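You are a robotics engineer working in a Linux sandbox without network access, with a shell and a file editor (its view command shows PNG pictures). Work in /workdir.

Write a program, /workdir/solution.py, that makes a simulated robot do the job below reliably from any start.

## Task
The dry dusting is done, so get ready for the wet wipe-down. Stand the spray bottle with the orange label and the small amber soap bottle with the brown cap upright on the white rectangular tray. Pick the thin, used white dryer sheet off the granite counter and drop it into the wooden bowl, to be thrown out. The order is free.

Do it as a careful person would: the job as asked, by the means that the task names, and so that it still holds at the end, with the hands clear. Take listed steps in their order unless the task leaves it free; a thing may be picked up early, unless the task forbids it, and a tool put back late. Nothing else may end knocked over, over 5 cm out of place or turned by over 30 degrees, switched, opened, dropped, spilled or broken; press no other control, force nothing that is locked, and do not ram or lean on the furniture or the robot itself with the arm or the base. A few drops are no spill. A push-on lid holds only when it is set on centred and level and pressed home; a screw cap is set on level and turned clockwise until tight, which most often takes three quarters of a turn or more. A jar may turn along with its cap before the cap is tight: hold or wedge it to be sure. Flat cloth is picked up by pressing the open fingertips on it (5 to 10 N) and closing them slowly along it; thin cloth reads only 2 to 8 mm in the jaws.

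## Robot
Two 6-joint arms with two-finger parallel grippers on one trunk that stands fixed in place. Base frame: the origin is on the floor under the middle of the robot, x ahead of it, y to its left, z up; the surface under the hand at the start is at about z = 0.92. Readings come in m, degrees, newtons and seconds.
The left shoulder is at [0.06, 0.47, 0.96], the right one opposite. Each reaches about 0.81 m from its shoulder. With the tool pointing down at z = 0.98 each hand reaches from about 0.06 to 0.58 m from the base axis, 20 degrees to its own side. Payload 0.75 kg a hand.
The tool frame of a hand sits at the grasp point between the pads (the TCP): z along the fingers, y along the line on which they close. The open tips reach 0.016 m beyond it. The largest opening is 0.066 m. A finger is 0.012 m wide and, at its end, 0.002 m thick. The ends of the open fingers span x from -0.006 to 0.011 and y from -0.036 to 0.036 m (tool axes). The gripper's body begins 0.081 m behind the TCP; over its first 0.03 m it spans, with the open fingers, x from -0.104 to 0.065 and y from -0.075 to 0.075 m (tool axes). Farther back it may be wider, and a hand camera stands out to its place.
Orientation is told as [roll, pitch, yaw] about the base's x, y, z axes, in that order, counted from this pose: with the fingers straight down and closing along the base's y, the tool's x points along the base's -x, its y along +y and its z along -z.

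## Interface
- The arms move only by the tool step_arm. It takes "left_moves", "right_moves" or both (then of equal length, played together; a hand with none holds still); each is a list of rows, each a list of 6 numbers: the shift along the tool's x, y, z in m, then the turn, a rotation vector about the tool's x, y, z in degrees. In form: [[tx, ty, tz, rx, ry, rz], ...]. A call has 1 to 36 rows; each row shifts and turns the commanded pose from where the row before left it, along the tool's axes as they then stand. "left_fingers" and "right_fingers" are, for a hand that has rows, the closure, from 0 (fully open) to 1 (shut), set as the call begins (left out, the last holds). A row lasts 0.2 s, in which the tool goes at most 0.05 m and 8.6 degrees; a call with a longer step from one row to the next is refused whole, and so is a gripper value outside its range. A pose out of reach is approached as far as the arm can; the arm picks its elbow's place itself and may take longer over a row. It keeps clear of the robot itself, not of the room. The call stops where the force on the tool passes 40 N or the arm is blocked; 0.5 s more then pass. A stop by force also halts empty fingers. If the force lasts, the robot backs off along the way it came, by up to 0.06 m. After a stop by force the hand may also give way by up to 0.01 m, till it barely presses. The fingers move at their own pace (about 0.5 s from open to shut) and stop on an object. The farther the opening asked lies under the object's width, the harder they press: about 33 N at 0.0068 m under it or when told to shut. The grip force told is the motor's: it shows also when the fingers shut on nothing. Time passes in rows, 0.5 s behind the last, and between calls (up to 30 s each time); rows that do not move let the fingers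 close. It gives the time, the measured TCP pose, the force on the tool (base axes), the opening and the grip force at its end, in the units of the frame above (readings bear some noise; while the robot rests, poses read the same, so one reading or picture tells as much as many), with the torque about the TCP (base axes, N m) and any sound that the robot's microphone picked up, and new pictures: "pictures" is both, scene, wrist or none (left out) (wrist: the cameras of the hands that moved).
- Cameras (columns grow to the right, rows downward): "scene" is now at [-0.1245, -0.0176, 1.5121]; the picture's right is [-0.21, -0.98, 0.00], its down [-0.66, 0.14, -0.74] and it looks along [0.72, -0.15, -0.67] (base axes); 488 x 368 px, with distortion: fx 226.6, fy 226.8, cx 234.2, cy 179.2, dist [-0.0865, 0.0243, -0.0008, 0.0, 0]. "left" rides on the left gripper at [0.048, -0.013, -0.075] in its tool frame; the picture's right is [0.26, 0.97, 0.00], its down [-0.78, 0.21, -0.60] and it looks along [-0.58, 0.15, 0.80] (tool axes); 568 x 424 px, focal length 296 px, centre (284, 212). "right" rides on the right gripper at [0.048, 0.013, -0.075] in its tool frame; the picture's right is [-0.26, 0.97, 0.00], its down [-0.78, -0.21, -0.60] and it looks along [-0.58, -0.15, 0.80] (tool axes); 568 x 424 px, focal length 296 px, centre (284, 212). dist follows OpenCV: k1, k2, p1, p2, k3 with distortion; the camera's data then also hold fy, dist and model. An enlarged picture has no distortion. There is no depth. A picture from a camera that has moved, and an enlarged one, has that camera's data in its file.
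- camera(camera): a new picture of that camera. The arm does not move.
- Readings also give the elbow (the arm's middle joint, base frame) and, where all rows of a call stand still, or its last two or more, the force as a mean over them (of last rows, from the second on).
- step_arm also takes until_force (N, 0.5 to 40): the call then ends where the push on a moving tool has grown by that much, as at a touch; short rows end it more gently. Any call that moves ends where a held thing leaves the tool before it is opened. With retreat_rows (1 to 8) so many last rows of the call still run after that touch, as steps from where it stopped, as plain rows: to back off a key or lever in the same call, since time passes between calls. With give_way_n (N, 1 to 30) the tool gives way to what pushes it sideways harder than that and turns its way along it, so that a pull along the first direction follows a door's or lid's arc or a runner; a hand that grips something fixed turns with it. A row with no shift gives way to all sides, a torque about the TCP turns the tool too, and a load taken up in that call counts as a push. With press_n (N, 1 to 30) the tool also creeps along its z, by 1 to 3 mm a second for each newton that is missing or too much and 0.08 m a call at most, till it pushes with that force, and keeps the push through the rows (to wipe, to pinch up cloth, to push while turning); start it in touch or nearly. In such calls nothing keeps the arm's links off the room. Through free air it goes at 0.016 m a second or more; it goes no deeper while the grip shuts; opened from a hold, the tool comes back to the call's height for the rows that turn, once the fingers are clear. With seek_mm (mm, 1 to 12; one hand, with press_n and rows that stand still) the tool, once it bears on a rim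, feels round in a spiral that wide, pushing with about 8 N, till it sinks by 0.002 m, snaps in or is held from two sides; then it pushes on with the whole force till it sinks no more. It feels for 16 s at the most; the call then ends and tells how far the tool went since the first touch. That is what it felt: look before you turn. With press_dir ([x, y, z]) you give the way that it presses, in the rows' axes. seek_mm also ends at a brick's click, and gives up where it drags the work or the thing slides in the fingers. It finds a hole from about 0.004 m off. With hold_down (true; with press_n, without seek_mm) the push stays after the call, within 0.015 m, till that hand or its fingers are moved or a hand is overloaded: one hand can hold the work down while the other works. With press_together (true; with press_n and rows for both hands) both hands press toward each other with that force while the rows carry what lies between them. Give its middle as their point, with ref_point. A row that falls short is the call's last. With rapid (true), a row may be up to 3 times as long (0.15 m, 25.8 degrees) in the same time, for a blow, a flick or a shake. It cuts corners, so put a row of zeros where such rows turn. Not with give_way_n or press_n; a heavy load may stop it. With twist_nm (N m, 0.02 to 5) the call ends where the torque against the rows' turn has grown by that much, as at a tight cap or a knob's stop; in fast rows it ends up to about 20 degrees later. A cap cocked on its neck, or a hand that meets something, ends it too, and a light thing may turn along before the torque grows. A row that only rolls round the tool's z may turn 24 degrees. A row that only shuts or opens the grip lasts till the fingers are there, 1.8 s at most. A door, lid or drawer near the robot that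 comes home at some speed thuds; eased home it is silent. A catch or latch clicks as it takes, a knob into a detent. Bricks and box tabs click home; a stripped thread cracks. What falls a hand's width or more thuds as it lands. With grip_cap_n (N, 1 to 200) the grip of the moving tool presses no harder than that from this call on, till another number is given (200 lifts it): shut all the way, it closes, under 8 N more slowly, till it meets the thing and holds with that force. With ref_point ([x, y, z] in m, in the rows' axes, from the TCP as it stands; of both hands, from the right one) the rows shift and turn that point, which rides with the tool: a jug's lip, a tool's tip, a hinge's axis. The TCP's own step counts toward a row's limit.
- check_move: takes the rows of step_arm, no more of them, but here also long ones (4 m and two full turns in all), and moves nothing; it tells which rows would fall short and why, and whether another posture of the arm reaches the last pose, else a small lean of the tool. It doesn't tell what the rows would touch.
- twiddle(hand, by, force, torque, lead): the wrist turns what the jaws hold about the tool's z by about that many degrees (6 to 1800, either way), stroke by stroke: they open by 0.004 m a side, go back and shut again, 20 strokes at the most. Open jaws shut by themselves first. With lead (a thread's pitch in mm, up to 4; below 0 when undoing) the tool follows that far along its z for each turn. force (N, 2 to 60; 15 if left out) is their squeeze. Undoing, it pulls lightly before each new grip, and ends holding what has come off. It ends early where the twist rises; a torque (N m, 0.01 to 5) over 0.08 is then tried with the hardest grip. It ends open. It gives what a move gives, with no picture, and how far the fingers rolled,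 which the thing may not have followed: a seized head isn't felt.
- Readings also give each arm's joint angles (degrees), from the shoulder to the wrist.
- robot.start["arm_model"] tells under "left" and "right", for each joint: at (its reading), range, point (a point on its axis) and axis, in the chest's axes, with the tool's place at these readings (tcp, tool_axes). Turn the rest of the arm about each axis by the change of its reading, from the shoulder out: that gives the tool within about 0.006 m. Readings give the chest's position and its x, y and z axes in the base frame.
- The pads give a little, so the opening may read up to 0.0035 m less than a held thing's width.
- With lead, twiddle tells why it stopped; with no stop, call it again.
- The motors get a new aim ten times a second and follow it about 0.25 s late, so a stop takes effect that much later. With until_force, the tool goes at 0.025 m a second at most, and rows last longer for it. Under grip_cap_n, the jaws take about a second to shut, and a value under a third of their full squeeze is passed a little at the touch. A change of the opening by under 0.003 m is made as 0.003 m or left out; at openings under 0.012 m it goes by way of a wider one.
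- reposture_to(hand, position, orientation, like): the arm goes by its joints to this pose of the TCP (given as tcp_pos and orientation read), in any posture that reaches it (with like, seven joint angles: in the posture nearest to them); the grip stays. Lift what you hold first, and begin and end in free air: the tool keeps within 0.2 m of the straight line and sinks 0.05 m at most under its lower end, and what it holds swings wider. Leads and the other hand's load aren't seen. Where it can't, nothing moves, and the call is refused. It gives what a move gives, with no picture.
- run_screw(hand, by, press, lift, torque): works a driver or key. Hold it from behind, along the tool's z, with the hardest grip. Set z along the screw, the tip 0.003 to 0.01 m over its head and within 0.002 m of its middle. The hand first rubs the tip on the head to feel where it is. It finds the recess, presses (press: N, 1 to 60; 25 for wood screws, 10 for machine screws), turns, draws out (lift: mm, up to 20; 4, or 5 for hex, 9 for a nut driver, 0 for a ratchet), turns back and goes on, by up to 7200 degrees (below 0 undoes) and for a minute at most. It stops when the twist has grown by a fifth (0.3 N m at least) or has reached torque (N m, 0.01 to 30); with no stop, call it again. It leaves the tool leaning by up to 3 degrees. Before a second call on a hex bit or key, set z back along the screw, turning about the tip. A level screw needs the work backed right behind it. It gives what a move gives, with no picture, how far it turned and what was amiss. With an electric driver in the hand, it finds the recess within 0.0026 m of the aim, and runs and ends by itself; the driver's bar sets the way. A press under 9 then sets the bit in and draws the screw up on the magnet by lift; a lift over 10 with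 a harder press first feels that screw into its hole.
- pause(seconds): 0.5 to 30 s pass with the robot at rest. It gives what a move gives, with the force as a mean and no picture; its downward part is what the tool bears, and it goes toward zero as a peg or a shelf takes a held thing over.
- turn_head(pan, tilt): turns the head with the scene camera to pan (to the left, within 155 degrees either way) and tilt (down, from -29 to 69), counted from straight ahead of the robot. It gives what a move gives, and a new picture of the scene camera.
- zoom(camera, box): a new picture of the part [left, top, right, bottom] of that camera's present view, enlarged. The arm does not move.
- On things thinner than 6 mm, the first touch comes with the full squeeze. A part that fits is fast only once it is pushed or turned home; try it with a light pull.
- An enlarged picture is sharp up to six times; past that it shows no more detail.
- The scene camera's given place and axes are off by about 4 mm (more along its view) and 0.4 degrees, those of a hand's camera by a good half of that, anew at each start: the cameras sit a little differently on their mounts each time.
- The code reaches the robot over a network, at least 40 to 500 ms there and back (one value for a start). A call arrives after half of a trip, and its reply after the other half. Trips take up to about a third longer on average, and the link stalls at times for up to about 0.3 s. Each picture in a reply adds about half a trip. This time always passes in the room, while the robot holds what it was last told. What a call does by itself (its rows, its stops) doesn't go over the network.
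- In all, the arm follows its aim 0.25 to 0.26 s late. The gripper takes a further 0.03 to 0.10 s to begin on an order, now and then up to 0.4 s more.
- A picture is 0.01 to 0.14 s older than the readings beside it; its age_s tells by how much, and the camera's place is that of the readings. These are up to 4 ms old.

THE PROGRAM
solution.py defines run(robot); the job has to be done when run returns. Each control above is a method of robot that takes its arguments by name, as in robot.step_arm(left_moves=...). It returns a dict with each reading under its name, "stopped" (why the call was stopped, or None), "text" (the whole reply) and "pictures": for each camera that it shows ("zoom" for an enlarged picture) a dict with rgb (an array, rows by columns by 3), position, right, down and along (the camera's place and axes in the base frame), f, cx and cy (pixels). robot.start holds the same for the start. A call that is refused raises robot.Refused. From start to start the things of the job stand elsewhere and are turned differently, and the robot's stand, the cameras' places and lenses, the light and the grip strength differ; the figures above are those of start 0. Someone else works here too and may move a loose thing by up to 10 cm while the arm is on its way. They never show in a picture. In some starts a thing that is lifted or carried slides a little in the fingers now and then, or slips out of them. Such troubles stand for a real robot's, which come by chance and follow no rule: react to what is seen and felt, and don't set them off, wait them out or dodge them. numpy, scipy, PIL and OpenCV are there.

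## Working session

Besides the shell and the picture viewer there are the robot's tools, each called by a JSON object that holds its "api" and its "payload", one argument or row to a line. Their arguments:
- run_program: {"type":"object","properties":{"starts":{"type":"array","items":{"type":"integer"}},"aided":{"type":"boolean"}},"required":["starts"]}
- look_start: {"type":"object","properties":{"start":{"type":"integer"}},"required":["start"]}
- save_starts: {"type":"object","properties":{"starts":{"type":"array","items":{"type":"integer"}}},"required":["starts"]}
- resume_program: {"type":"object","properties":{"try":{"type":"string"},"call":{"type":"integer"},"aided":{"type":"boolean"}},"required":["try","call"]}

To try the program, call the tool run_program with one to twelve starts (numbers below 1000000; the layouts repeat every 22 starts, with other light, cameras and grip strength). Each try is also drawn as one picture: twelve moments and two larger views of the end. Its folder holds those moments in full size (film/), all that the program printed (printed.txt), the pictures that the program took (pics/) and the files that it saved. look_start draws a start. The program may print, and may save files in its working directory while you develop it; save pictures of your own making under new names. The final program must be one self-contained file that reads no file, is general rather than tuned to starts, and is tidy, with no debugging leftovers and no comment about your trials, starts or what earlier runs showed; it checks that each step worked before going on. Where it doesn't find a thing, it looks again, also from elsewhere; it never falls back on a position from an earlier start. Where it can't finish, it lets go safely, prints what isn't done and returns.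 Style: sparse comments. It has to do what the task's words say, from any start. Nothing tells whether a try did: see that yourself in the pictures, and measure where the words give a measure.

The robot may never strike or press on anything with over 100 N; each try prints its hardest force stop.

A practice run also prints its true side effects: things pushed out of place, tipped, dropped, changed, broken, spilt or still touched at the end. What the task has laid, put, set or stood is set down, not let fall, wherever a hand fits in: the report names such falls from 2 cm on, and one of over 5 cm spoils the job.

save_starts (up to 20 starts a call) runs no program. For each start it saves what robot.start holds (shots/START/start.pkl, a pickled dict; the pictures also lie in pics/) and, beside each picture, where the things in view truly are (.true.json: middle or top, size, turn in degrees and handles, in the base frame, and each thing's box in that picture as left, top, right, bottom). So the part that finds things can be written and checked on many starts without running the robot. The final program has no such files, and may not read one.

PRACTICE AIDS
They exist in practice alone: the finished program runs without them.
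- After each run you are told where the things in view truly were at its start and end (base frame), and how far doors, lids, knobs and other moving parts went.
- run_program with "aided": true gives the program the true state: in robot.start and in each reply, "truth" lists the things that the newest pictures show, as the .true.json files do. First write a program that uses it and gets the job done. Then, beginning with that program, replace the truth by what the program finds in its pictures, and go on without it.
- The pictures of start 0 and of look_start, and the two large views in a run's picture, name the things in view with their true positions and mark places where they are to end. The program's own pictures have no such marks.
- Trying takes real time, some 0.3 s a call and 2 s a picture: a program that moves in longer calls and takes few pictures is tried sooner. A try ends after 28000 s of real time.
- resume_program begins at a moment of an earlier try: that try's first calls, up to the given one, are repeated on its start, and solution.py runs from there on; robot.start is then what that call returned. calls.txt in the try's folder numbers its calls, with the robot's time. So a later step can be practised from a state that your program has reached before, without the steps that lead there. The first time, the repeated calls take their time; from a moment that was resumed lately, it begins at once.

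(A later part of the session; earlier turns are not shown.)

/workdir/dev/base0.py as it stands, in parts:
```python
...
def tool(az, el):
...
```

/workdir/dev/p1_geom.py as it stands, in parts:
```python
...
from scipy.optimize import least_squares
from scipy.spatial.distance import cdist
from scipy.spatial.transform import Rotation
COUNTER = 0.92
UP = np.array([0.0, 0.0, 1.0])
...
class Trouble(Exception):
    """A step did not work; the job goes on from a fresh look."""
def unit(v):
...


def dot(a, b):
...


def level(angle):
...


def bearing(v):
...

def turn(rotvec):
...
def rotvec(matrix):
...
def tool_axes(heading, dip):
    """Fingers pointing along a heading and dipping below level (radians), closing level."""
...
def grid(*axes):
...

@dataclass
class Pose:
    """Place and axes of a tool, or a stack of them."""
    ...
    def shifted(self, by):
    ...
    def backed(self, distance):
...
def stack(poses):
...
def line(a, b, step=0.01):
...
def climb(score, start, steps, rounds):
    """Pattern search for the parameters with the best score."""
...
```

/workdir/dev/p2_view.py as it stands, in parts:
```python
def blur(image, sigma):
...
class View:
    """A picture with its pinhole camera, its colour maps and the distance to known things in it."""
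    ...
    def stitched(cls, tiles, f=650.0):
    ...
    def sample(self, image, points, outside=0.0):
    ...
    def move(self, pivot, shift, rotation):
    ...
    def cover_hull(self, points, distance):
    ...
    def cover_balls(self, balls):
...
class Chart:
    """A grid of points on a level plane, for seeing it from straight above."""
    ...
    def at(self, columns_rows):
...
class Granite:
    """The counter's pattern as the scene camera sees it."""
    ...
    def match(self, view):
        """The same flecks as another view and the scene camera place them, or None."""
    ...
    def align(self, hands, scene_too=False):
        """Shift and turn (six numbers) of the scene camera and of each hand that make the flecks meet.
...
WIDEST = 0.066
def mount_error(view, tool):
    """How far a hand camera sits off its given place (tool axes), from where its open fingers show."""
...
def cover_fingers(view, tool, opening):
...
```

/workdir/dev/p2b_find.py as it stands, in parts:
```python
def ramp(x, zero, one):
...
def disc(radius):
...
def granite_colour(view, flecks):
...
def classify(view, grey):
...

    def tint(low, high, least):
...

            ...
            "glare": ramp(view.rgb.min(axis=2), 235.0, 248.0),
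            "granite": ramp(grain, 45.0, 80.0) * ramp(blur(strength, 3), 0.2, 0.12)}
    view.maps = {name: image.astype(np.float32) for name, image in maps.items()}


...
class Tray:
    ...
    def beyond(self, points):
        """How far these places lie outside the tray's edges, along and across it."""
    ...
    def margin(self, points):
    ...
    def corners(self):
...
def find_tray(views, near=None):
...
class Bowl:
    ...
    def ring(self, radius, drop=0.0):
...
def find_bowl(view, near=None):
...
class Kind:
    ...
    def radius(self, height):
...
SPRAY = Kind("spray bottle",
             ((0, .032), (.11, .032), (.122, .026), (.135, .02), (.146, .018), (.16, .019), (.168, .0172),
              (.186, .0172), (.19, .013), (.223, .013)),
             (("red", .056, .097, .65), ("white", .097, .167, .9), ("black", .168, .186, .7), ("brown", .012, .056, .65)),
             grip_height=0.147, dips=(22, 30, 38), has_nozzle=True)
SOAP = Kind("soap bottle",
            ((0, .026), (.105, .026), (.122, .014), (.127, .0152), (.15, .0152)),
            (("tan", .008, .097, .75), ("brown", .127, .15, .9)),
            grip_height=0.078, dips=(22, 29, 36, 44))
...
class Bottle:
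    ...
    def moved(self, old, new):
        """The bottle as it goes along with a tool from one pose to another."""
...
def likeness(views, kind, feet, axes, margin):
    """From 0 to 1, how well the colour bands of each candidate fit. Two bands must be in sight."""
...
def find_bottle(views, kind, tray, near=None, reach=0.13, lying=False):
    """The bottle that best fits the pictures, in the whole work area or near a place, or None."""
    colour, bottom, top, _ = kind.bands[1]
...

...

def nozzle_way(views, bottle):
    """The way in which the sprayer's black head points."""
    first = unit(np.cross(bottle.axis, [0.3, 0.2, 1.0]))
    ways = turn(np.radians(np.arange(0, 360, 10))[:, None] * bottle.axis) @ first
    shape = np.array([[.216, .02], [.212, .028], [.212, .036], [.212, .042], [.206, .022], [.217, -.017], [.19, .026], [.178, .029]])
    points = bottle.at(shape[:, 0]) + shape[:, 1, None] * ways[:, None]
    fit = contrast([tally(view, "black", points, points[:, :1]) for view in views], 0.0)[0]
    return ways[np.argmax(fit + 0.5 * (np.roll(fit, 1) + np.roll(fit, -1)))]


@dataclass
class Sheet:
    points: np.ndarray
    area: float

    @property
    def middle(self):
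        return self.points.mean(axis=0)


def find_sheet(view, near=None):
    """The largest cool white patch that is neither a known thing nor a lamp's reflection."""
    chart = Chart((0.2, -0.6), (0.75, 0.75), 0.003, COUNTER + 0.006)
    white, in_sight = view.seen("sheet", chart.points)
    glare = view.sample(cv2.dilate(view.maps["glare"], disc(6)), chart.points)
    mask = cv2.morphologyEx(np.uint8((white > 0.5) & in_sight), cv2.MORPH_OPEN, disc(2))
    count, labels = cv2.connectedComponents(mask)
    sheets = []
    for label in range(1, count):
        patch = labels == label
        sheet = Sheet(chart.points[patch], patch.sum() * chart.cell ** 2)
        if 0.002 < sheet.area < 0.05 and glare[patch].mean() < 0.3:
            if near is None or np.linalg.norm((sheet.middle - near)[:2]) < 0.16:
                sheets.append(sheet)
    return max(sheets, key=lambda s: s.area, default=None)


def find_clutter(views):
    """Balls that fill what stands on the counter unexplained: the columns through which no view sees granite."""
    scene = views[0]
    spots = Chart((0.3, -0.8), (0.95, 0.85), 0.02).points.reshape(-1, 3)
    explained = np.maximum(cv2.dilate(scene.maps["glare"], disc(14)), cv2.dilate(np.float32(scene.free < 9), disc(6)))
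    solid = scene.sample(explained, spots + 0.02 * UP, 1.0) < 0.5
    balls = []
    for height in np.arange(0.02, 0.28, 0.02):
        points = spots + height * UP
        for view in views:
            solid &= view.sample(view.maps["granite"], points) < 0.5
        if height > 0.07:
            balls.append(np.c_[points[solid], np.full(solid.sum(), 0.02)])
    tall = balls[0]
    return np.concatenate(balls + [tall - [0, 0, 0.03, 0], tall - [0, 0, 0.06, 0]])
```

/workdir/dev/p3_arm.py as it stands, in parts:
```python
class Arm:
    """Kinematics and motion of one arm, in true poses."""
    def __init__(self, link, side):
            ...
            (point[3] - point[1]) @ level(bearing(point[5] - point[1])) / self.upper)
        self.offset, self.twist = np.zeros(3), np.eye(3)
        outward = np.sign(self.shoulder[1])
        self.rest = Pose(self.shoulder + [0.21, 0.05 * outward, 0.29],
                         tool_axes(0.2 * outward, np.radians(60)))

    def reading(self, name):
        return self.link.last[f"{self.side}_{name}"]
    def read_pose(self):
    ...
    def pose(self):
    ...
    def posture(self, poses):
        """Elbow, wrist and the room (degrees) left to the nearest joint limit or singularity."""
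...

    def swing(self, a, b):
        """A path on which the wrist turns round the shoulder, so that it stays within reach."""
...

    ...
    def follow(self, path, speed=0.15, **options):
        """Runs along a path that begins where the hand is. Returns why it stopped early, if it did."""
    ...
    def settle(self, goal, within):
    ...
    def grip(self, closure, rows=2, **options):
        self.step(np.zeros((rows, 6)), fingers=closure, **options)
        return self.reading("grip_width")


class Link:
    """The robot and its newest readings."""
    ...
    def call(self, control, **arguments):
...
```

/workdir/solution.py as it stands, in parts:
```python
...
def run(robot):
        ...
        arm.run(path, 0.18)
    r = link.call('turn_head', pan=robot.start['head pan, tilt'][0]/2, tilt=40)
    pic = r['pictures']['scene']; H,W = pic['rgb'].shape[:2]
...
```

View /workdir/pics/a.png

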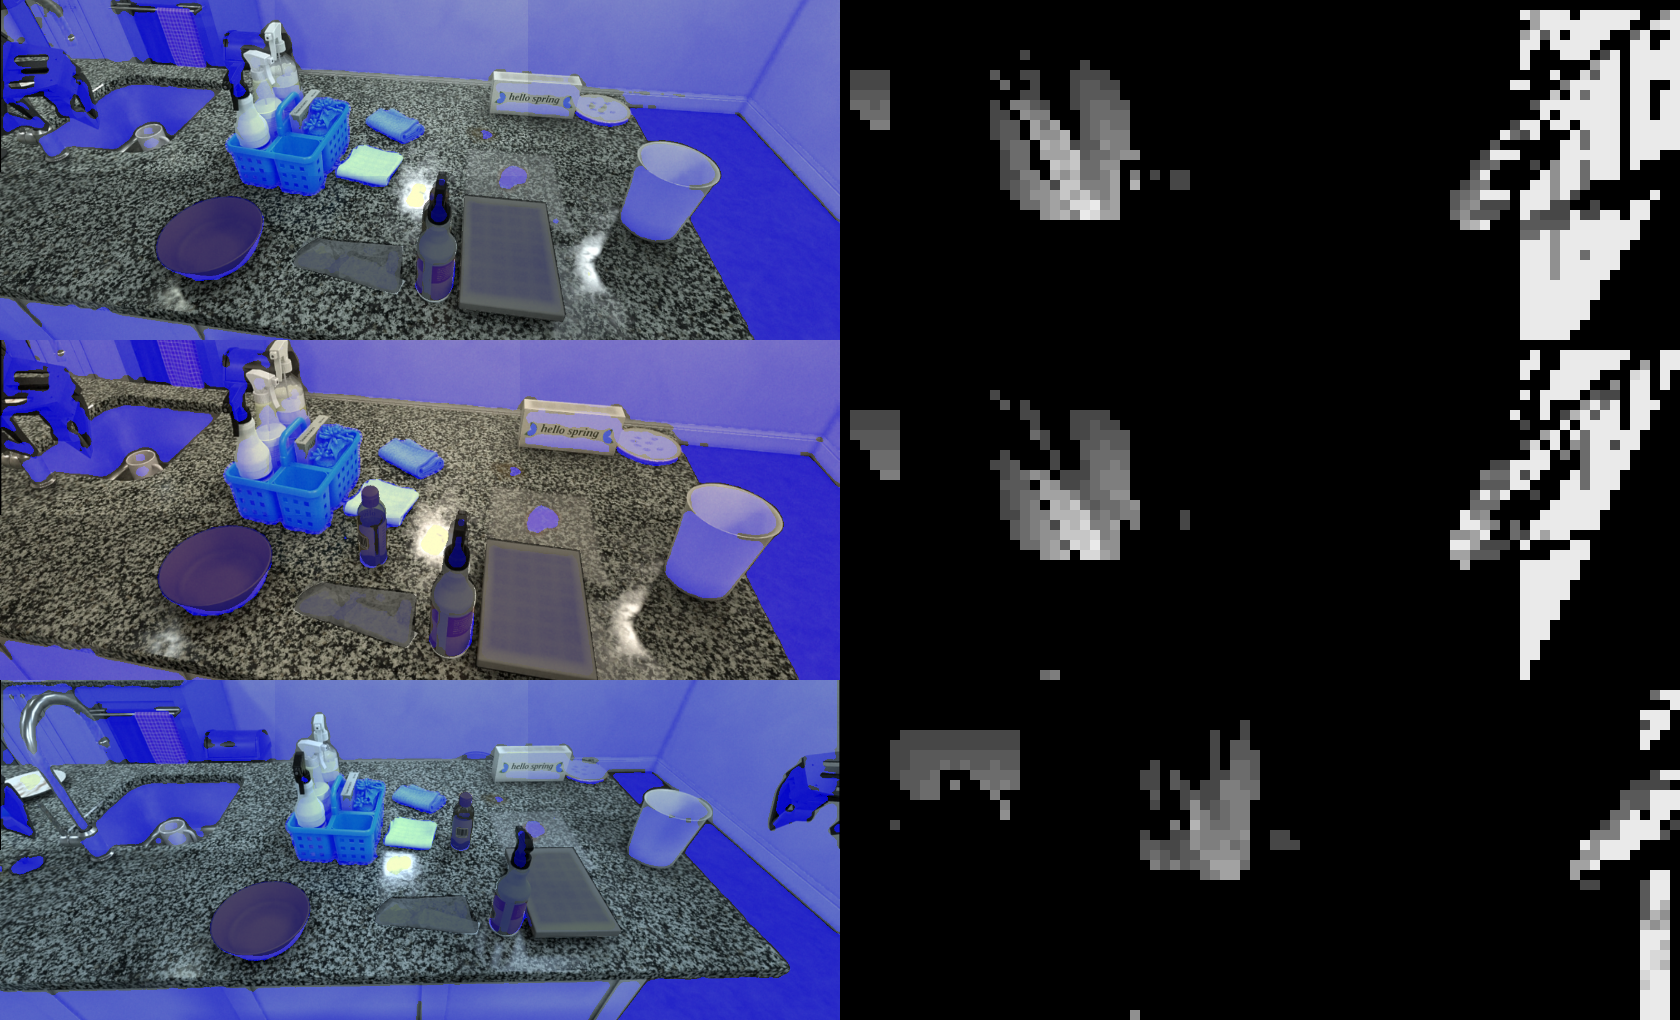

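```bash
cd /workdir; python3 - <<'E'
import re
s=open('dev/p2b_find.py').read()
a=s.index('def nozzle_way'); b=s.index('@dataclass\nclass Sheet')
s=s[:a]+'''def nozzle_way(views, bottle):
    """The way in which the sprayer points: the one whose outline takes in the most black."""
    ways = turn(np.radians(np.arange(0, 360, 10))[:, None] * bottle.axis) @ unit(np.cross(bottle.axis, [0.3, 0.2, 1.0]))
    head, fits = bottle.at(0.195), np.zeros(len(ways))
    for view in views:
        side = unit(np.cross(head - view.eye, bottle.axis))
        points = head + grid(*[np.linspace(-0.055, 0.055, 45)] * 2) @ [side, unit(np.cross(side, head - view.eye))]
        black, in_sight = view.seen("black", points)
        rays = unit(points - view.eye)
        for i, way in enumerate(ways):
            balls = replace(bottle, nozzle=way).balls()
            off_ray = np.linalg.norm(np.cross(balls[:, None, :3] - view.eye, rays), axis=-1)
            fits[i] += np.sum((black - 0.45) * in_sight * (off_ray < 0.85 * balls[:, 3:]).any(axis=0))
    return ways[np.argmax(fits)]


def fit_held(views, bottle, tool):
    """The bottle as it now sits in the fingers, where it may have slid and swung."""
    kind, across = bottle.kind, tool.R[:, 1]
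    ahead, pivot = np.cross(across, bottle.axis), dot(tool.p - bottle.foot, bottle.axis)

    def posed(params):
        slide, swing, forward, lean, aside = params.T[..., None]
        axes = unit(bottle.axis + np.tan(swing) * ahead + lean * across)
        return bottle.at(pivot) + forward * ahead + aside * across - (pivot + slide) * axes, axes

    def score(params, margin):
        return likeness(views, kind, *posed(params), margin) - np.abs(params) @ [1.0, 0.1, 1.0, 0.5, 4.0]

    params = grid(np.arange(-0.012, 0.07, 0.004), np.radians(np.arange(-32, 33, 4)), np.arange(-0.012, 0.013, 0.004), [0], [0])
    best = params[np.argmax(score(params, 0.004))]
    best = climb(lambda p: score(p, 0.0025), best, [0.002, 0.03, 0.002, 0.02, 0.002], 3)
    feet, axes = posed(best[None])
    nozzle = None if bottle.nozzle is None else unit(bottle.nozzle - axes[0] * dot(bottle.nozzle, axes[0]))
    return Bottle(kind, feet[0], axes[0], nozzle, float(likeness(views, kind, feet, axes, 0.004)[0]))


'''+s[b:]
a=s.index('def find_clutter')
s=s[:a]+'''def find_clutter(views):
    """Balls that fill what stands on the counter unexplained: the columns through which no view sees granite."""
    scene, chart = views[0], Chart((0.3, -0.8), (0.95, 0.85), 0.02)
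    explained = np.maximum.reduce([cv2.dilate(scene.maps["glare"], disc(14)), cv2.dilate(scene.maps["floor"], disc(4)),
                                   cv2.dilate(np.float32(scene.free < 9), disc(6))])
    solid = scene.sample(explained, chart.points + 0.02 * UP, 1.0) < 0.5
    levels, heights = np.arange(0.02, 0.28, 0.02), np.zeros(solid.shape, np.float32)
    for height in levels:
        for view in views:
            solid &= view.sample(view.maps["granite"], chart.points + height * UP) < 0.5
        heights[solid] = height
    tall = cv2.morphologyEx(np.uint8(heights > 0.07), cv2.MORPH_OPEN, np.ones((2, 2), np.uint8))
    heights = cv2.dilate(heights, disc(3)) * cv2.dilate(tall, disc(1))
    points = np.concatenate([chart.points[heights > height - 0.03] + height * UP for height in levels[1:]])
    return np.c_[points, np.full(len(points), 0.014)]

'''
s=s.replace('''            "granite": ramp(grain, 45.0, 80.0) * ramp(blur(strength, 3), 0.2, 0.12)}
''','''            "granite": cv2.morphologyEx(ramp(grain, 45.0, 80.0) * ramp(blur(strength, 3), 0.2, 0.12), cv2.MORPH_OPEN, disc(9)),
            "floor": cv2.morphologyEx(tint(35, 75, 0.17) * ramp(light, 0.8, 0.65), cv2.MORPH_OPEN, disc(8))}
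''')
open('dev/p2b_find.py','w').write(s)
s=open('dev/p1_geom.py').read()
s=s.replace('from scipy.spatial.distance import cdist','from scipy.spatial import cKDTree\nfrom scipy.spatial.distance import cdist')
open('dev/p1_geom.py','w').write(s)
s=open('dev/p3_arm.py').read()
s=s.replace('''        self.offset, self.twist = np.zeros(3), np.eye(3)
        outward = np.sign(self.shoulder[1])
        self.rest = Pose(self.shoulder + [0.21, 0.05 * outward, 0.29],
                         tool_axes(0.2 * outward, np.radians(60)))
''','''        self.offset, self.twist = np.zeros(3), np.eye(3)
        self.mount, self.grey = np.zeros(3), None
        self.outward = np.sign(self.shoulder[1])
        self.rest = Pose(self.shoulder + [0.19, -0.03 * self.outward, 0.3],
                         tool_axes(-0.9 * self.outward, np.radians(56)))
''')
s=s.replace('''    def swing(self, a, b):''','''    def shape(self, poses, opening=WIDEST):
        """Balls that fill the fingers (the first eight), the hand and the arm, and the joints' room."""
        elbow, wrist, room = self.posture(poses)
        finger = FINGER_BALLS - [0, (WIDEST - opening) / 2, 0, 0]
        hand = np.concatenate([finger, finger * [1, -1, 1, 1], HAND_BALLS])
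        t = np.linspace(0.15, 1.0, 6)[:, None]
        centres = np.concatenate([poses.p[:, None] + hand[:, :3] @ poses.R.transpose(0, 2, 1),
                                  wrist[:, None] + t * (elbow - wrist)[:, None]], axis=1)
        radii = np.broadcast_to(np.r_[hand[:, 3], np.full(len(t), 0.04)], centres.shape[:2])
        return np.concatenate([centres, radii[..., None]], axis=-1), room

    def swing(self, a, b):''')
s='''
FINGER_BALLS = np.array([[0.003, 0.035, 0.012, 0.006], [0.001, 0.04, -0.004, 0.011], [-0.001, 0.047, -0.028, 0.018],
                         [-0.003, 0.055, -0.06, 0.026]])
HAND_BALLS = np.array([[-0.003, -0.05, -0.1, 0.03], [-0.003, 0, -0.1, 0.03], [-0.003, 0.05, -0.1, 0.03],
                       [0.048, 0, -0.08, 0.024], [-0.08, 0, -0.11, 0.032], [-0.04, 0, -0.13, 0.028],
                       [0, 0, -0.15, 0.04], [0, 0, -0.2, 0.045]])

'''+s
open('dev/p3_arm.py','w').write(s)
E
cat > dev/p4_plan.py <<'E'

class Space:
    """What the arm must not touch: the counter, the tray and balls."""

    def __init__(self, tray, ball_sets):
        self.tray = tray
        self.balls = np.concatenate([*ball_sets, [[0.0, 0.0, -9.0, 0.0]]])
        self.tree = cKDTree(self.balls[:, :3])

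    def to_things(self, balls):
        distances, nearest = self.tree.query(balls[..., :3], k=3, distance_upper_bound=0.13)
        gaps = (distances - np.r_[self.balls[:, 3], 0.0][nearest]).min(axis=-1)
        return np.minimum(gaps - balls[..., 3], 0.06).min(axis=-1)

    def to_surfaces(self, balls):
        gaps = balls[..., 2] - COUNTER
        if self.tray is not None:
            out = np.concatenate([self.tray.beyond(balls), balls[..., 2:3] - Tray.TOP], axis=-1)
            gaps = np.minimum(gaps, np.linalg.norm(np.maximum(out, 0), axis=-1) + np.minimum(out.max(axis=-1), 0))
        return (gaps - balls[..., 3]).min(axis=-1)

    def gap(self, balls):
        return np.minimum(self.to_things(balls), self.to_surfaces(balls))


def risk(room, gap):
    """What a pose costs for coming near joint limits and things; endless if it is not possible."""
    cost = ramp(room, 12.0, 0.0) ** 2 + 2 * ramp(gap, 0.04, 0.005) ** 2
    return np.where((room > 0) & (gap > 0.005), cost, np.inf)


def carried(poses, load):
    centres = poses.p[:, None] + load[:, :3] @ poses.R.transpose(0, 2, 1)
    return np.concatenate([centres, np.broadcast_to(load[:, 3:], centres.shape[:2] + (1,))], axis=-1)


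def as_load(balls, tool):
    return np.c_[(balls[:, :3] - tool.p) @ tool.R, balls[:, 3]]


def route(arm, start, goal, space, load=None, opening=WIDEST):
    """A short clear path between two poses. Its ends may be as tight as they are."""
    def tightness(path):
        balls, room = arm.shape(path, opening)
        gap = space.gap(balls)
        return room, gap if load is None else np.minimum(gap, space.gap(carried(path, load)))

    (room0, room1), (gap0, gap1) = tightness(stack([start, goal]))

    def cost(path):
        room, gap = tightness(path)
        steps = np.linalg.norm(np.diff(path.p, axis=0), axis=1)
        gone = np.r_[0.0, np.cumsum(steps)]
        need = np.minimum.reduce([np.full(len(gap), 0.018), gap0 - 0.004 + 0.1 * gone, gap1 - 0.004 + 0.1 * (gone[-1] - gone)])
        if (gap < need).any() or room.min() < min(room0, room1, 1.0) - 1.0:
            return np.inf
        return np.sum(steps * (1 + 6 * ramp(gap[1:], 0.05, 0.015) ** 2 + ramp(room[1:], 8.0, 0.0))) + 0.002 * len(gap)

    def by_way_of(*vias):
        stops = [start, *vias, goal]
        return stack([arm.swing(a, b) for a, b in zip(stops, stops[1:])])

    def drawn_in(pose, inward, height):
        return pose.shifted(inward * level(bearing(arm.shoulder - pose.p)) + max(height - pose.p[2], 0.0) * UP)

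    direct = by_way_of()
    paths = [direct, line(start, goal)]
    top, low = max(start.p[2], goal.p[2]), min(start.p[2], goal.p[2])
    for height in (low, top, top + 0.05, top + 0.1, top + 0.16):
        for inward in (0.0, 0.05, 0.1, 0.16):
            first, second = drawn_in(start, inward, height), drawn_in(goal, inward, height)
            paths += [by_way_of(first), by_way_of(second), by_way_of(first, second)]
    middle = direct[len(direct.p) // 2]
    paths += [by_way_of(middle.shifted(by)) for by in grid(*[[-0.12, -0.06, 0.0, 0.06, 0.12]] * 2, [0.0])]
    costs = [cost(path) for path in paths]
    dice = np.random.default_rng(0)
    for _ in range(600):
        if np.isfinite(min(costs)):
            break
        vias = [end.shifted(dice.uniform([-0.16, -0.16, 0.0], [0.16, 0.16, 0.22])) for end in (start, middle, goal)]
        paths.append(by_way_of(*[Pose(via.p, turn(UP * dice.normal(0, 0.3)) @ via.R) for via in vias if dice.random() < 0.7]))
        costs.append(cost(paths[-1]))
    if not np.isfinite(min(costs)):
        raise Trouble(f"no clear way for the {arm.side} arm")
    return paths[int(np.argmin(costs))]


CARRY_OVER = 0.03


@dataclass
class Transfer:
    """How one arm takes a bottle and where it stands it."""
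    cost: float
    arm: Arm
    bottle: Bottle
    grasp: Pose
    release: Pose

    @property
    def placed(self):
        return self.bottle.moved(self.grasp, self.release)


def vantage(grasps):
    """Where the hand stops to look at an upright bottle before it goes in."""
    ahead = np.cross(grasps.R[..., 1], UP)
    pitch = np.radians(52) - np.arcsin(-grasps.R[..., 2, 2])
    return Pose(grasps.p - 0.12 * ahead + 0.09 * UP, turn(pitch[..., None] * grasps.R[..., 1]) @ grasps.R)


def hands_round(arm, points, dip):
    """Poses at these points with headings on both sides of the arm's own, and how far each is off it."""
    offsets = np.radians(np.arange(-70, 71, 10))
    headings = (bearing(points - arm.shoulder)[:, None] + offsets).ravel()
    poses = Pose(np.repeat(points, len(offsets), axis=0), turn(headings[:, None] * UP) @ tool_axes(0.0, dip))
    return poses, np.abs(np.tile(offsets, len(points)))


def pose_risk(arm, stages, space):
    shapes = [arm.shape(poses) for poses in stages]
    return risk(np.min([room for _, room in shapes], axis=0), np.min([space.gap(balls) for balls, _ in shapes], axis=0))


def upright_grasp(arm, bottle, dip, space):
    kind = bottle.kind
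    grasps, off_line = hands_round(arm, bottle.at([kind.grip_height]), dip)
    way_in = [grasps, grasps.backed(0.03), grasps.backed(0.06), vantage(grasps)]
    lifted = grasps.shifted(UP * max(Tray.TOP + CARRY_OVER - bottle.foot[2], CARRY_OVER))
    costs = pose_risk(arm, way_in + [lifted], space) + 0.25 * off_line ** 2
    if kind.has_nozzle:
        head = Space(None, [bottle.balls()[-9:]])
        shapes = [arm.shape(poses)[0] for poses in way_in] + [arm.shape(grasps, 2 * kind.radius(kind.grip_height))[0]]
        gap = np.min([head.to_things(balls) for balls in shapes], axis=0)
        costs = costs + np.where(gap > -0.002, 2 * ramp(gap, 0.014, 0.0) ** 2, np.inf)
    best = int(np.argmin(costs))
    return costs[best], grasps[best]


def best_release(arm, bottle, grasp, spots, space):
    """The cheapest way to stand a held bottle on one of the spots, given as rows of x, y, z, cost."""
    dip = np.arcsin(-dot(grasp.R[:, 2], bottle.axis))
    releases, off_line = hands_round(arm, spots[:, :3] + dot(grasp.p - bottle.foot, bottle.axis) * UP, dip)
    stages = [releases, releases.shifted(CARRY_OVER * UP), releases.backed(0.05), releases.backed(0.11)]
    beside = space.to_things(carried(releases, as_load(bottle.balls(), grasp)))
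    costs = pose_risk(arm, stages, space) + risk(90.0, beside) + 0.25 * off_line ** 2
    costs = costs + np.repeat(spots[:, 3], len(costs) // len(spots))
    best = int(np.argmin(costs))
    return costs[best], releases[best]


def plan_transfer(arms, bottle, spots, space):
    plans = []
    for arm in arms:
        for dip in bottle.kind.dips:
            cost, grasp = upright_grasp(arm, bottle, np.radians(dip), space)
            if np.isfinite(cost):
                more, release = best_release(arm, bottle, grasp, spots, space)
                cost += more + 0.01 * (bottle.kind.dips[-1] - dip) + 0.5 * np.linalg.norm(release.p - grasp.p)
                plans.append(Transfer(cost, arm, bottle, grasp, release))
    return min((plan for plan in plans if np.isfinite(plan.cost)), key=lambda plan: plan.cost, default=None)


def tray_spots(tray, alongs):
    return np.array([[*tray.spot(along, across), 10 * abs(across) + 12 * max(abs(along) - 0.055, 0)]
                     for along, across in grid(alongs, [-0.024, -0.012, 0.0, 0.012, 0.024])])


def plan_pinch(arms, sheet, bowl, space):
    """The arm and pose with which to pinch the sheet near its middle, fingertips on it, and the pose over the bowl."""
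    flat, plans = cKDTree(sheet.points[:, :2]), []
    for arm in arms:
        over = over_bowl(arm, bowl, space)
        for dip in np.radians([88, 78, 68, 58, 48]) if over is not None else ():
            spots = sheet.middle + grid(*[np.arange(-0.06, 0.061, 0.015)] * 2, [0.0])
            spots = spots[flat.query(spots[:, :2])[0] < 0.004]
            spots[:, 2] = COUNTER + 0.017
            poses, off_line = hands_round(arm, spots, dip)
            tips = poses.p[:, None] + np.array([[0.005, y, 0.017] for y in (-0.04, -0.02, 0.02, 0.04)]) @ poses.R.transpose(0, 2, 1)
            off_sheet = flat.query(tips[..., :2])[0].max(axis=1)
            balls, room = arm.shape(poses)
            room = np.minimum(room, arm.posture(poses.backed(0.06))[2])
            gap = np.minimum(space.to_things(balls), space.to_surfaces(balls[:, 8:]))
            costs = (risk(room, gap) + 60 * off_sheet + 20 * np.linalg.norm((poses.p - sheet.middle)[:, :2], axis=1)
                     + 0.2 * off_line ** 2 + 1.5 * (np.pi / 2 - dip) ** 2)
            if len(costs) and np.isfinite(costs.min()):
                plans.append((costs.min(), arm, poses[int(np.argmin(costs))]))
    return min(plans, key=lambda plan: plan[0])[1:] if plans else None


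def over_bowl(arm, bowl, space):
    """Poses high over the bowl's middle and down in it, or None."""
    plans = []
    for dip in np.radians([85, 75, 65, 55, 45, 35]):
        lows, off_line = hands_round(arm, bowl.middle[None] + 0.005 * UP, dip)
        highs = lows.shifted(0.14 * UP)
        costs = pose_risk(arm, [lows, highs], space) + 0.3 * off_line ** 2 + 0.5 * (np.pi / 2 - dip) ** 2
        best = int(np.argmin(costs))
        plans.append((costs[best], highs[best], lows[best]))
    cost, high, low = min(plans, key=lambda plan: plan[0])
    return (high, low) if np.isfinite(cost) else None

E
cat > dev/p5_job.py <<'E'

class Eyes:
    """Takes pictures and places them in the common frame."""

    def __init__(self, link, arms):
        self.link, self.arms = link, arms
        self.granite = self.grey = self.frame = self.scene_pose = None

    def aim(self):
        pan = self.link.last["head pan, tilt"][0] / 2
        self.frame = self.link.call("turn_head", pan=pan, tilt=41)["pictures"]["scene"]

    def placed(self, view):
        if self.scene_pose is not None:
            view.eye, view.axes = self.scene_pose
        return view

    def enlarged(self, left, top, width):
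        height, full = self.frame["rgb"].shape[:2]
        size = np.array([width, width * height / full])
        corner = np.clip([left, top], 0, [full, height] - size)
        box = [int(n) for n in (*corner, *(corner + size))]
        return self.link.call("zoom", camera="scene", box=box)["pictures"]["zoom"]

    def panorama(self):
        height, full = self.frame["rgb"].shape[:2]
        width = 0.37 * full
        tops = self.frame["cy"] - np.array([0.95, 0.05]) * width * height / full
        return self.placed(View.stitched([self.enlarged(left, top, width)
                                          for top in tops for left in np.linspace(0, full - width, 3)]))

    def close_up(self, point, size=0.42):
        """The scene camera's view of the surroundings of a point, with the arms marked as hiding."""
        wide = self.placed(View(self.frame))
        local = (point - wide.eye) @ wide.axes
        pixel = cv2.projectPoints(local[None], np.zeros(3), np.zeros(3),
                                  np.array([[wide.f, 0, wide.centre[0]], [0, wide.f, wide.centre[1]], [0, 0, 1]]),
                                  np.array(self.frame.get("dist", np.zeros(5)), float))[0].ravel()
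        width = min(wide.f * size / local[2], 0.6 * wide.rgb.shape[1])
        view = self.placed(View(self.enlarged(pixel[0] - width / 2, pixel[1] - 0.377 * width, width)))
        classify(view, self.grey)
        for arm in self.arms:
            view.cover_balls(arm.shape(stack([arm.pose()]), arm.reading("grip_width"))[0][0])
        return view

    def raw_hand_view(self, arm):
        view = View(self.link.call("camera", camera=arm.side)["pictures"][arm.side])
        read = arm.read_pose()
        if arm.mount is None:
            arm.mount = mount_error(view, read)
        view.eye = view.eye + read.R @ arm.mount
        cover_fingers(view, read, arm.reading("grip_width"))
        return view

    def hand_view(self, arm, view=None):
        """A hand camera's view. Where it shows enough granite, the arm learns its true pose from it."""
        view = view or self.raw_hand_view(arm)
        read = arm.read_pose()
        flecks = self.granite.match(view)
        if flecks is not None:
            fix = self.granite.align([(view, read.p, flecks)])[1]
            if np.linalg.norm(fix[:3]) < 0.04 and np.linalg.norm(fix[3:]) < 0.22:
                arm.offset, arm.twist = fix[:3], read.R.T @ turn(fix[3:]) @ read.R
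                arm.grey = granite_colour(view, flecks[0])
        view.move(read.p, arm.offset, read.R @ arm.twist @ read.R.T)
        classify(view, view.rgb.mean(axis=(0, 1)) if arm.grey is None else arm.grey)
        return view

    def survey(self):
        """Views of the whole counter from the head and from both resting hands."""
        scene, hands = self.panorama(), [self.raw_hand_view(arm) for arm in self.arms]
        self.granite = Granite(scene)
        if self.scene_pose is None:
            matches = [(view, arm.read_pose().p, self.granite.match(view)) for arm, view in zip(self.arms, hands)]
            fix = self.granite.align([m for m in matches if m[2] is not None], scene_too=True)[0]
            scene.move(scene.eye, fix[:3], turn(fix[3:]))
            self.scene_pose, self.granite = (scene.eye, scene.axes), Granite(scene)
        flecks = self.granite.points
        self.grey = granite_colour(scene, flecks[np.linalg.norm(flecks[:, :2] - [0.55, 0.0], axis=1) < 0.35])
        classify(scene, self.grey)
        return [scene] + [self.hand_view(arm, view) for arm, view in zip(self.arms, hands)]


def identify(views, kind, tray, near=None):
    """A bottle, standing or lying, if one is seen well enough."""
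    found = find_bottle(views, kind, tray, near)
    if found is None or found.score < 0.62:
        fallen = find_bottle(views, kind, tray, near, lying=True)
        found = max((b for b in (found, fallen) if b is not None), key=lambda b: b.score, default=None)
    if found is None or found.score < 0.42:
        return None
    return replace(found, nozzle=nozzle_way(views, found)) if kind.has_nozzle else found


class Job:
    def __init__(self, robot):
        self.link = Link(robot)
        self.arms = [Arm(self.link, side) for side in ("left", "right")]
        self.eyes = Eyes(self.link, self.arms)
        self.tray = self.bowl = self.sheet = None
        self.bottles, self.clutter = {}, np.zeros((0, 4))

    def space(self, without=None, bottles=None):
        bottles = self.bottles.values() if bottles is None else bottles
        balls = [b.balls() for b in bottles if b.kind is not without] + [self.clutter]
        return Space(self.tray, balls + ([] if self.bowl is None else [self.bowl.balls()]))

    def clear_the_view(self):
        for arm in self.arms:
            now = arm.pose()
            out = (now.p - arm.shoulder) * [1, 1, 0]
            raised = now.shifted(0.045 * UP - unit(out) * max(np.linalg.norm(out) - 0.32, 0.0))
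            arm.run(stack([line(now, raised), arm.swing(raised, arm.rest)]), 0.18)
        self.eyes.aim()

    def go(self, arm, goal, space=None, speed=0.18):
        arm.run(route(arm, arm.pose(), goal, space or self.space()), speed)

    def look(self):
        views = self.eyes.survey()
        scene = views[0]
        self.tray, self.bottles = find_tray([scene]), {}
        for kind in (SPRAY, SOAP):
            bottle = identify(views, kind, self.tray)
            if bottle is not None:
                self.bottles[kind] = bottle
                for view in views:
                    view.cover_balls(bottle.balls())
        self.tray, self.bowl = find_tray([scene]), find_bowl(scene)
        if self.tray is not None:
            scene.cover_hull(self.tray.corners(), 0.0)
        self.sheet = find_sheet(scene)
        if self.sheet is not None:
            scene.cover_hull(self.sheet.points, 0.0)
        if self.bowl is not None:
            scene.cover_hull(np.concatenate([self.bowl.ring(0.1), self.bowl.ring(0.07, 0.052)]), 0.0)
        self.clutter = find_clutter(views)

    def is_placed(self, kind):
        bottle = self.bottles.get(kind)
        return (bottle is not None and self.tray is not None and bottle.upright and bottle.foot[2] > COUNTER + 0.02
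                and self.tray.margin(bottle.foot) > kind.radius(0) + 0.006)

    def sheet_in_bowl(self):
        if self.sheet is None or self.bowl is None:
            return False
        eye = self.eyes.scene_pose[0]
        at_rim = eye + (self.sheet.points - eye) * (Bowl.RIM - eye[2]) / (self.sheet.points[:, 2:] - eye[2])
        return np.mean(np.linalg.norm(at_rim - self.bowl.middle, axis=1) < Bowl.RADIUS + 0.005) > 0.85

    def choose_transfer(self):
        """The next bottle to move, chosen so that the other can follow."""
        waiting = [b for b in self.bottles.values() if not self.is_placed(b.kind)]
        anywhere = tray_spots(self.tray, np.linspace(-0.072, 0.072, 9))
        plans = []
        for bottle in waiting:
            others = [b for b in self.bottles.values() if b is not bottle]
            if others and others[0] not in waiting:
                plans.append(plan_transfer(self.arms, bottle, anywhere, self.space(bottle.kind)))
                continue
            for end in (-1, 1):
                plan = plan_transfer(self.arms, bottle, tray_spots(self.tray, [0.055 * end, 0.068 * end]), self.space(bottle.kind))
                if plan is not None and others:
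                    then = plan_transfer(self.arms, others[0], tray_spots(self.tray, [-0.055 * end, -0.068 * end]),
                                         self.space(bottles=[plan.placed]))
                    plan.cost += 20.0 if then is None else then.cost
                plans.append(plan)
        return min((plan for plan in plans if plan is not None), key=lambda plan: plan.cost, default=None)

    def sight(self, arm, point, without=None):
        views = [self.eyes.close_up(point), self.eyes.hand_view(arm)]
        for view in views:
            for bottle in self.bottles.values():
                if bottle.kind is not without:
                    view.cover_balls(bottle.balls())
        return views

    def confirm(self, arm, bottle):
        """The bottle, measured anew from close by; it must still be where it was."""
        seen = find_bottle(self.sight(arm, bottle.at(0.1), bottle.kind), bottle.kind, self.tray, bottle.foot)
        if seen is None or seen.score < 0.4:
            raise Trouble(f"the {bottle.kind.name} is no longer seen at its place")
        seen = self.bottles[bottle.kind] = replace(seen, nozzle=bottle.nozzle)
        if np.linalg.norm(seen.foot - bottle.foot) > 0.018:
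            raise Trouble(f"the {bottle.kind.name} has been moved")
        return seen

    def take(self, plan):
        arm, bottle, grasp, kind = plan.arm, plan.bottle, plan.grasp, plan.bottle.kind
        self.go(arm, vantage(grasp))
        for distance in (0.055, 0.0):
            bottle = self.confirm(arm, bottle)
            grasp = Pose(bottle.at(kind.grip_height), grasp.R)
            arm.slide(grasp.backed(distance), 0.07 if distance else 0.04, within=0.0025)
        bottle = self.confirm(arm, bottle)
        if abs(dot(bottle.foot - arm.pose().p, grasp.R[:, 1])) > 0.004:
            arm.settle(Pose(bottle.at(kind.grip_height), grasp.R), 0.002)
        width = arm.grip(1.0, rows=5, grip_cap_n=40)
        if abs(width + 0.002 - 2 * kind.radius(kind.grip_height)) > 0.008:
            raise Trouble(f"the fingers shut to {width:.3f} m, which is not the {kind.name}")
        return bottle.moved(arm.pose(), Pose(np.zeros(3), np.eye(3)))

    def check_hold(self, arm, held):
        """The held bottle in the tool's axes, measured anew."""
        tool_frame = Pose(np.zeros(3), np.eye(3))
        if arm.reading("grip_width") < 0.012:
            raise Trouble(f"the {held.kind.name} has slipped out of the fingers")
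        views = self.sight(arm, held.moved(tool_frame, arm.pose()).at(0.08), held.kind)
        seen = fit_held(views, held.moved(tool_frame, arm.pose()), arm.pose())
        return seen.moved(arm.pose(), tool_frame) if seen.score > 0.35 else held, views

    def transfer(self, plan):
        arm, kind, tool_frame = plan.arm, plan.bottle.kind, Pose(np.zeros(3), np.eye(3))
        print(f"{arm.side} hand takes the {kind.name}")
        held = self.take(plan)
        spot = plan.placed.foot

        def standing(height):
            axes = plan.release.R
            tilt = np.cross(axes @ held.axis, UP)
            axes = turn(unit(tilt) * np.arcsin(np.linalg.norm(tilt))) @ axes
            return Pose(spot + height * UP - axes @ held.foot, axes)

        foot = held.moved(tool_frame, arm.pose()).foot
        arm.slide(arm.pose().shifted(UP * max(spot[2] + CARRY_OVER - foot[2], CARRY_OVER)), 0.06, within=0.006)
        held, _ = self.check_hold(arm, held)
        arm.run(route(arm, arm.pose(), standing(CARRY_OVER), self.space(kind), held.balls(), arm.reading("grip_width")), 0.1)
        held, views = self.check_hold(arm, held)
        arm.slide(standing(0.012), 0.04, within=0.003)
        self.lower(arm, held.moved(tool_frame, arm.pose()).foot[2] - spot[2])
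        self.bottles[kind] = held.moved(tool_frame, arm.pose())
        arm.grip(0.0, rows=3)
        arm.slide(arm.pose().backed(0.1), 0.06)

    def lower(self, arm, gap):
        """Goes down until the arm is held back by what it sets down."""
        top, asked = arm.pose().p[2], 0.0
        for step in (gap + 0.004, 0.005, 0.005, 0.005, 0.005):
            before = arm.pose().p[2]
            arm.slide(arm.pose().shifted(-step * UP), 0.02)
            asked += step
            if asked > gap + 0.005 and before - arm.pose().p[2] < 0.4 * step:
                return

    def discard_sheet(self):
        space = self.space()
        plan = plan_pinch(self.arms, self.sheet, self.bowl, space)
        if plan is None:
            raise Trouble("no arm reaches both the dryer sheet and the bowl")
        arm, pinch = plan
        print(f"{arm.side} hand takes the dryer sheet")
        self.go(arm, pinch.backed(0.04).shifted(0.05 * UP))
        self.sight(arm, pinch.p)
        arm.slide(pinch.shifted(0.012 * UP), 0.05, within=0.003)
        arm.step(np.zeros((10, 6)), press_n=7, press_dir=(-UP @ arm.read_pose().R).tolist())
        arm.step(np.zeros((12, 6)), fingers=1.0, grip_cap_n=7, press_n=7, press_dir=(-UP @ arm.read_pose().R).tolist())
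        arm.grip(1.0, grip_cap_n=200)
        now = arm.pose()
        arm.run(arm.swing(now, now.shifted(0.17 * UP + 0.06 * level(bearing(arm.shoulder - now.p)))), 0.08)
        self.sight(arm, pinch.p + 0.06 * UP)
        high, low = over_bowl(arm, self.bowl, space)
        arm.run(route(arm, arm.pose(), high, space), 0.1)
        self.sight(arm, self.bowl.middle + 0.06 * UP)
        arm.slide(low, 0.05)
        self.sight(arm, self.bowl.middle)
        arm.grip(0.0, rows=4)
        arm.slide(high, 0.08)

    def withdraw(self, arm):
        if np.linalg.norm(arm.pose().p - arm.rest.p) > 0.04:
            arm.grip(0.0, rows=3)
            self.go(arm, arm.rest)

    def undone(self):
        return ([f"the {kind.name} is not standing on the tray" for kind in (SPRAY, SOAP) if not self.is_placed(kind)]
                + ([] if self.sheet_in_bowl() else ["the dryer sheet is not in the bowl"]))

    def run(self):
        self.clear_the_view()
        for _ in range(6):
            self.look()
            if not self.undone():
                print("done")
                return
            try:
                plan = self.choose_transfer()
                if plan is not None:
                    self.transfer(plan)
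                else:
                    self.discard_sheet()
            except Trouble as trouble:
                print(trouble)
            for arm in self.arms:
                self.withdraw(arm)
        print("not done:", "; ".join(self.undone()))


def run(robot):
    Job(robot).run()
E
sed -i 's/self.mount, self.grey = np.zeros(3), None/self.mount = self.grey = None/' dev/p3_arm.py
sed -i 's/^@dataclass\nclass Bottle/XX/' dev/p2b_find.py
python3 - <<'E'
s=open('/workdir/dev/p2b_find.py').read()
s=s.replace('@dataclass\nclass Bottle','@dataclass(eq=False)\nclass Bottle')
open('/workdir/dev/p2b_find.py','w').write(s)
E
cat > dev/dbg.py <<'E'


# ---- development logging
import builtins, pickle, time as _time
np.set_printoptions(precision=4, suppress=True, linewidth=200)
_log = open('log.txt', 'w')
_state = {'n': 0, 'pic': 0, 't': 0}
def L(*a):
    builtins.print(f"[{_state['n']} {_state['t']:.0f}s]", *a, file=_log, flush=True)
def print(*a):
    builtins.print(*a); L('>>', *a)
_call = Link.call
def _c(self, control, **k):
    r = _call(self, control, **k); _state['n'] += 1; _state['t'] = self.last['time_s']
    if control in ('step_arm', 'pause'):
        s = 'left' if 'left_moves' in k else 'right'
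        extra = [l for l in r['text'].split('\n') if not l.startswith(('left_', 'right_', 'time_s', 'chest', 'head', 'truth', 'left joints', 'right joints'))]
        L('  step', s, len(k.get(s + '_moves', [])), {a: b for a, b in k.items() if not a.endswith(('_moves', '_dir'))}, r[s + '_tcp_pos'], 'F', r[s + '_wrist_force'], 'w', r[s + '_grip_width'], r[s + '_grasp_force'], r['stopped'] or '', extra or '')
    return r
Link.call = _c
def _b(b): return None if b is None else f"{b.kind.name} foot {b.foot} axis {b.axis.round(2)} noz {None if b.nozzle is None else b.nozzle.round(2)} s {b.score:.2f}"
def _wrap(cls, name, after):
    f = getattr(cls, name)
    def g(self, *a, **k):
        r = f(self, *a, **k); after(self, r, *a, **k); return r
    setattr(cls, name, g)
def _dump(tag, views, **more):
    pickle.dump({'views': [dict(jpg=cv2.imencode('.png', v.rgb)[1], eye=v.eye, axes=v.axes, f=v.f, centre=v.centre, grey=getattr(v, 'grey', None), free=cv2.imencode('.png', np.uint16(v.free * 1000))[1]) for v in views], **more}, open(f"v{_state['n']:03d}_{tag}.pkl", 'wb'))
_cl = classify
def classify(view, grey):
    view.grey = grey; _cl(view, grey)
_wrap(Eyes, 'survey', lambda s, r: _dump('survey', r))
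_wrap(Job, 'sight', lambda s, r, arm, *a, **k: _dump('sight', r, p=arm.pose().p, R=arm.pose().R))
_wrap(Eyes, 'hand_view', lambda s, r, arm, *a: L('  hand', arm.side, 'off', (arm.offset * 1000).round(1), 'twist', np.degrees(rotvec(arm.twist)).round(1), 'true', arm.pose().p))
_wrap(Job, 'look', lambda s, r: L('LOOK tray', s.tray, 'bowl', s.bowl, 'sheet', s.sheet and (s.sheet.middle, round(s.sheet.area, 4)), 'clutter', len(s.clutter), ''.join('\n     ' + _b(b) for b in s.bottles.values())))
_wrap(Job, 'choose_transfer', lambda s, r: L('PLAN', r and (r.arm.side, r.bottle.kind.name, round(r.cost, 2), 'z', r.grasp.R[:, 2].round(2), 'to', r.placed.foot, r.release.R[:, 2].round(2))))
_wrap(Job, 'confirm', lambda s, r, *a: L('confirm', _b(r)))
_wrap(Job, 'take', lambda s, r, *a: L('took', _b(r)))
_wrap(Job, 'check_hold', lambda s, r, *a: L('hold', _b(r[0])))
E
cat > dev/build.sh <<'E'
#!/bin/sh
cd /workdir
cat dev/p1_geom.py dev/p2_view.py dev/p2b_find.py dev/p3_arm.py dev/p4_plan.py dev/p5_job.py > dev/src.py
cp dev/src.py solution.py
[ "$1" = dbg ] && cat dev/dbg.py >> solution.py
python3 -m py_compile solution.py
E
chmod +x dev/build.sh; dev/build.sh dbg
cat > dev/t12.py <<'E'
# offline planning check on the true layouts
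import pickle,time,json
exec(open('dev/src.py').read())
np.set_printoptions(precision=3,suppress=True)
class R: pass
for s in range(22):
    r=R(); r.start=pickle.load(open(f'shots/{s}/start.pkl','rb')); J=Job(r); T={}
    for t in json.load(open(f'shots/{s}/pics/000_scene.true.json'))['things']+json.load(open(f'shots/{s}/pics/000_left.true.json'))['things']+json.load(open(f'shots/{s}/pics/000_right.true.json'))['things']:
        if 'centre' in t: T.setdefault(t['name'],np.array(t['centre']))
    J.tray=Tray(np.r_[T['decor riser'][:2],Tray.TOP],0.); J.bowl=Bowl(np.r_[T['wooden bowl'][:2],Bowl.RIM])
    J.bottles={SPRAY:Bottle(SPRAY,np.r_[T['surface spray bottle'][:2],COUNTER],UP,np.array([1.,0,0])),SOAP:Bottle(SOAP,np.r_[T['soap bottle'][:2],COUNTER],UP)}
    c=grid(np.arange(-.13,.13,.02),np.arange(-.11,.11,.02),np.arange(0,.25,.02))+J.tray.middle+[.251,.507,-.03]; J.clutter=np.c_[c,np.full(len(c),.014)]
    o=f'{s}:'; t=time.time()
    for k in range(2):
        p=J.choose_transfer()
        if p is None: o+=' NONE'; break
        a=p.arm; kind=p.bottle.kind
        try:
            r1=route(a,a.rest,vantage(p.grasp),J.space()); r2=route(a,p.grasp.shifted(.069*UP),p.release.shifted(.03*UP),J.space(kind),as_load(p.bottle.balls(),p.grasp),.04)
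            J.bottles[kind]=p.placed; r3=route(a,p.release.backed(.1),a.rest,J.space())
            o+=f' | {kind.name[:4]} {a.side[0]} c{p.cost:.1f} dip{np.degrees(np.arcsin(-p.grasp.R[2,2])):.0f} h{np.degrees(bearing(p.grasp.R[:,2])):.0f}>{np.degrees(bearing(p.release.R[:,2])):.0f} {(p.placed.foot-J.tray.middle)[:2]} up{r2.p[:,2].max()-r2.p[0,2]:.2f}'
        except Trouble as e: o+=f' {e}'; J.bottles[kind]=p.placed
    pts=grid(np.arange(-.045,.045,.003),np.arange(-.1,.1,.003),[0])+T['used dryer sheet']; q=plan_pinch(J.arms,Sheet(pts,.018),J.bowl,J.space())
    o+=' | none' if q is None else f' | {q[0].side[0]} dip{np.degrees(np.arcsin(-q[1].R[2,2])):.0f} {(q[1].p-pts.mean(0))[:2]}'
    print(o,round(time.time()-t,1))
print([a.posture(a.rest)[2] for a in J.arms])
E
python3 dev/t12.py
```

```text
0: | spra r c0.3 dip38 h37>14 [0.055 0.   ] up0.05 | soap r c0.2 dip44 h40>19 [-0.054  0.   ] up0.10 | l dip68 [0. 0.] 1.2
1: | spra r c0.3 dip38 h31>42 [ 0.055 -0.   ] up0.05 | soap l c0.1 dip44 h-71>-52 [-0.054  0.   ] up0.05 | l dip88 [0. 0.] 1.1
2: | spra r c0.3 dip38 h47>22 [0.055 0.   ] up0.05 | soap r c0.2 dip44 h28>29 [-0.054  0.   ] up0.05 | l dip78 [0. 0.] 1.2
3: | spra l c0.3 dip38 h-44>-51 [0.055 0.   ] up0.05 | soap l c0.2 dip44 h-33>-50 [-0.054  0.   ] up0.05 | l dip88 [0. 0.] 1.2
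4: | spra r c0.4 dip38 h54>35 [0.055 0.   ] up0.05 | soap l c0.3 dip29 h-19>-50 [-0.054  0.   ] up0.05 | l dip88 [0. 0.] 1.2
5: | spra r c0.5 dip38 h47>39 [ 0.055 -0.   ] up0.05 | soap l c0.4 dip44 h23>-48 [-0.054  0.   ] up0.05 | l dip88 [0. 0.] 1.2
6: | spra r c0.4 dip38 h38>18 [0.055 0.   ] up0.05 | soap r c0.3 dip36 h23>3 [-0.054  0.   ] up0.05 | l dip68 [0. 0.] 0.9
7: | spra r c0.2 dip38 h51>42 [0.055 0.   ] up0.05 | soap l c0.1 dip44 h-70>-52 [-0.054  0.   ] up0.05 | l dip88 [0. 0.] 1.3
8: | spra r c0.2 dip38 h51>42 [0.055 0.   ] up0.05 | soap l c0.1 dip44 h-42>-52 [-0.054  0.   ] up0.05 | l dip88 [0. 0.] 1.2
9: | soap r c0.2 dip44 h35>14 [0.055 0.   ] up0.05 | spra r c0.1 dip38 h37>19 [-0.054  0.   ] up0.05 | l dip68 [0. 0.] 1.0
10: | spra r c0.3 dip38 h51>42 [ 0.055 -0.   ] up0.05 | soap l c0.2 dip44 h-12>-52 [-0.054  0.   ] up0.05 | l dip88 [0. 0.] 1.2
11: | spra r c0.3 dip38 h51>42 [0.055 0.   ] up0.05 | soap l c0.2 dip44 h-50>-52 [-0.054  0.   ] up0.05 | l dip88 [0. 0.] 1.2
12: | spra r c0.2 dip38 h47>39 [ 0.055 -0.   ] up0.05 | soap l c0.1 dip44 h-38>-48 [-0.054  0.   ] up0.05 | l dip88 [0. 0.] 1.2
13: | spra r c0.4 dip38 h48>38 [0.055 0.   ] up0.05 | soap l c0.3 dip36 h-6>-54 [-0.054  0.   ] up0.05 | l dip88 [0. 0.] 1.2
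14: | spra r c0.4 dip38 h45>33 [0.055 0.   ] up0.05 | soap r c0.3 dip36 h37>51 [-0.054  0.   ] up0.00 | l dip88 [0. 0.] 1.3
15: | spra r c0.2 dip38 h51>42 [0.055 0.   ] up0.05 | soap l c0.1 dip44 h-41>-52 [-0.054  0.   ] up0.05 | l dip88 [0. 0.] 1.2
16: | soap r c0.3 dip44 h59>18 [0.055 0.   ] up0.05 | spra r c0.1 dip38 h38>23 [-0.054  0.   ] up0.05 | l dip68 [0. 0.] 1.0
17: | spra r c0.4 dip38 h38>18 [0.055 0.   ] up0.05 | soap r c0.3 dip36 h23>3 [-0.054  0.   ] up0.05 | l dip68 [0. 0.] 0.9
18: | spra r c0.3 dip38 h37>14 [0.055 0.   ] up0.05 | soap r c0.2 dip44 h17>19 [-0.054  0.   ] up0.00 | l dip68 [0. 0.] 1.0
19: | spra r c0.2 dip38 h51>42 [0.055 0.   ] up0.05 | soap l c0.1 dip44 h-39>-52 [-0.054  0.   ] up0.05 | l dip88 [0. 0.] 1.2
20: | spra r c0.2 dip38 h51>42 [0.055 0.   ] up0.05 | soap l c0.1 dip44 h-43>-52 [-0.054  0.   ] up0.05 | l dip88 [0. 0.] 1.3
21: | spra r c0.2 dip38 h47>22 [0.055 0.   ] up0.05 | soap r c0.2 dip44 h41>29 [-0.054  0.   ] up0.05 | l dip78 [0. 0.] 1.3
[np.float64(9.775769654644236), np.float64(9.777551647270371)]
```

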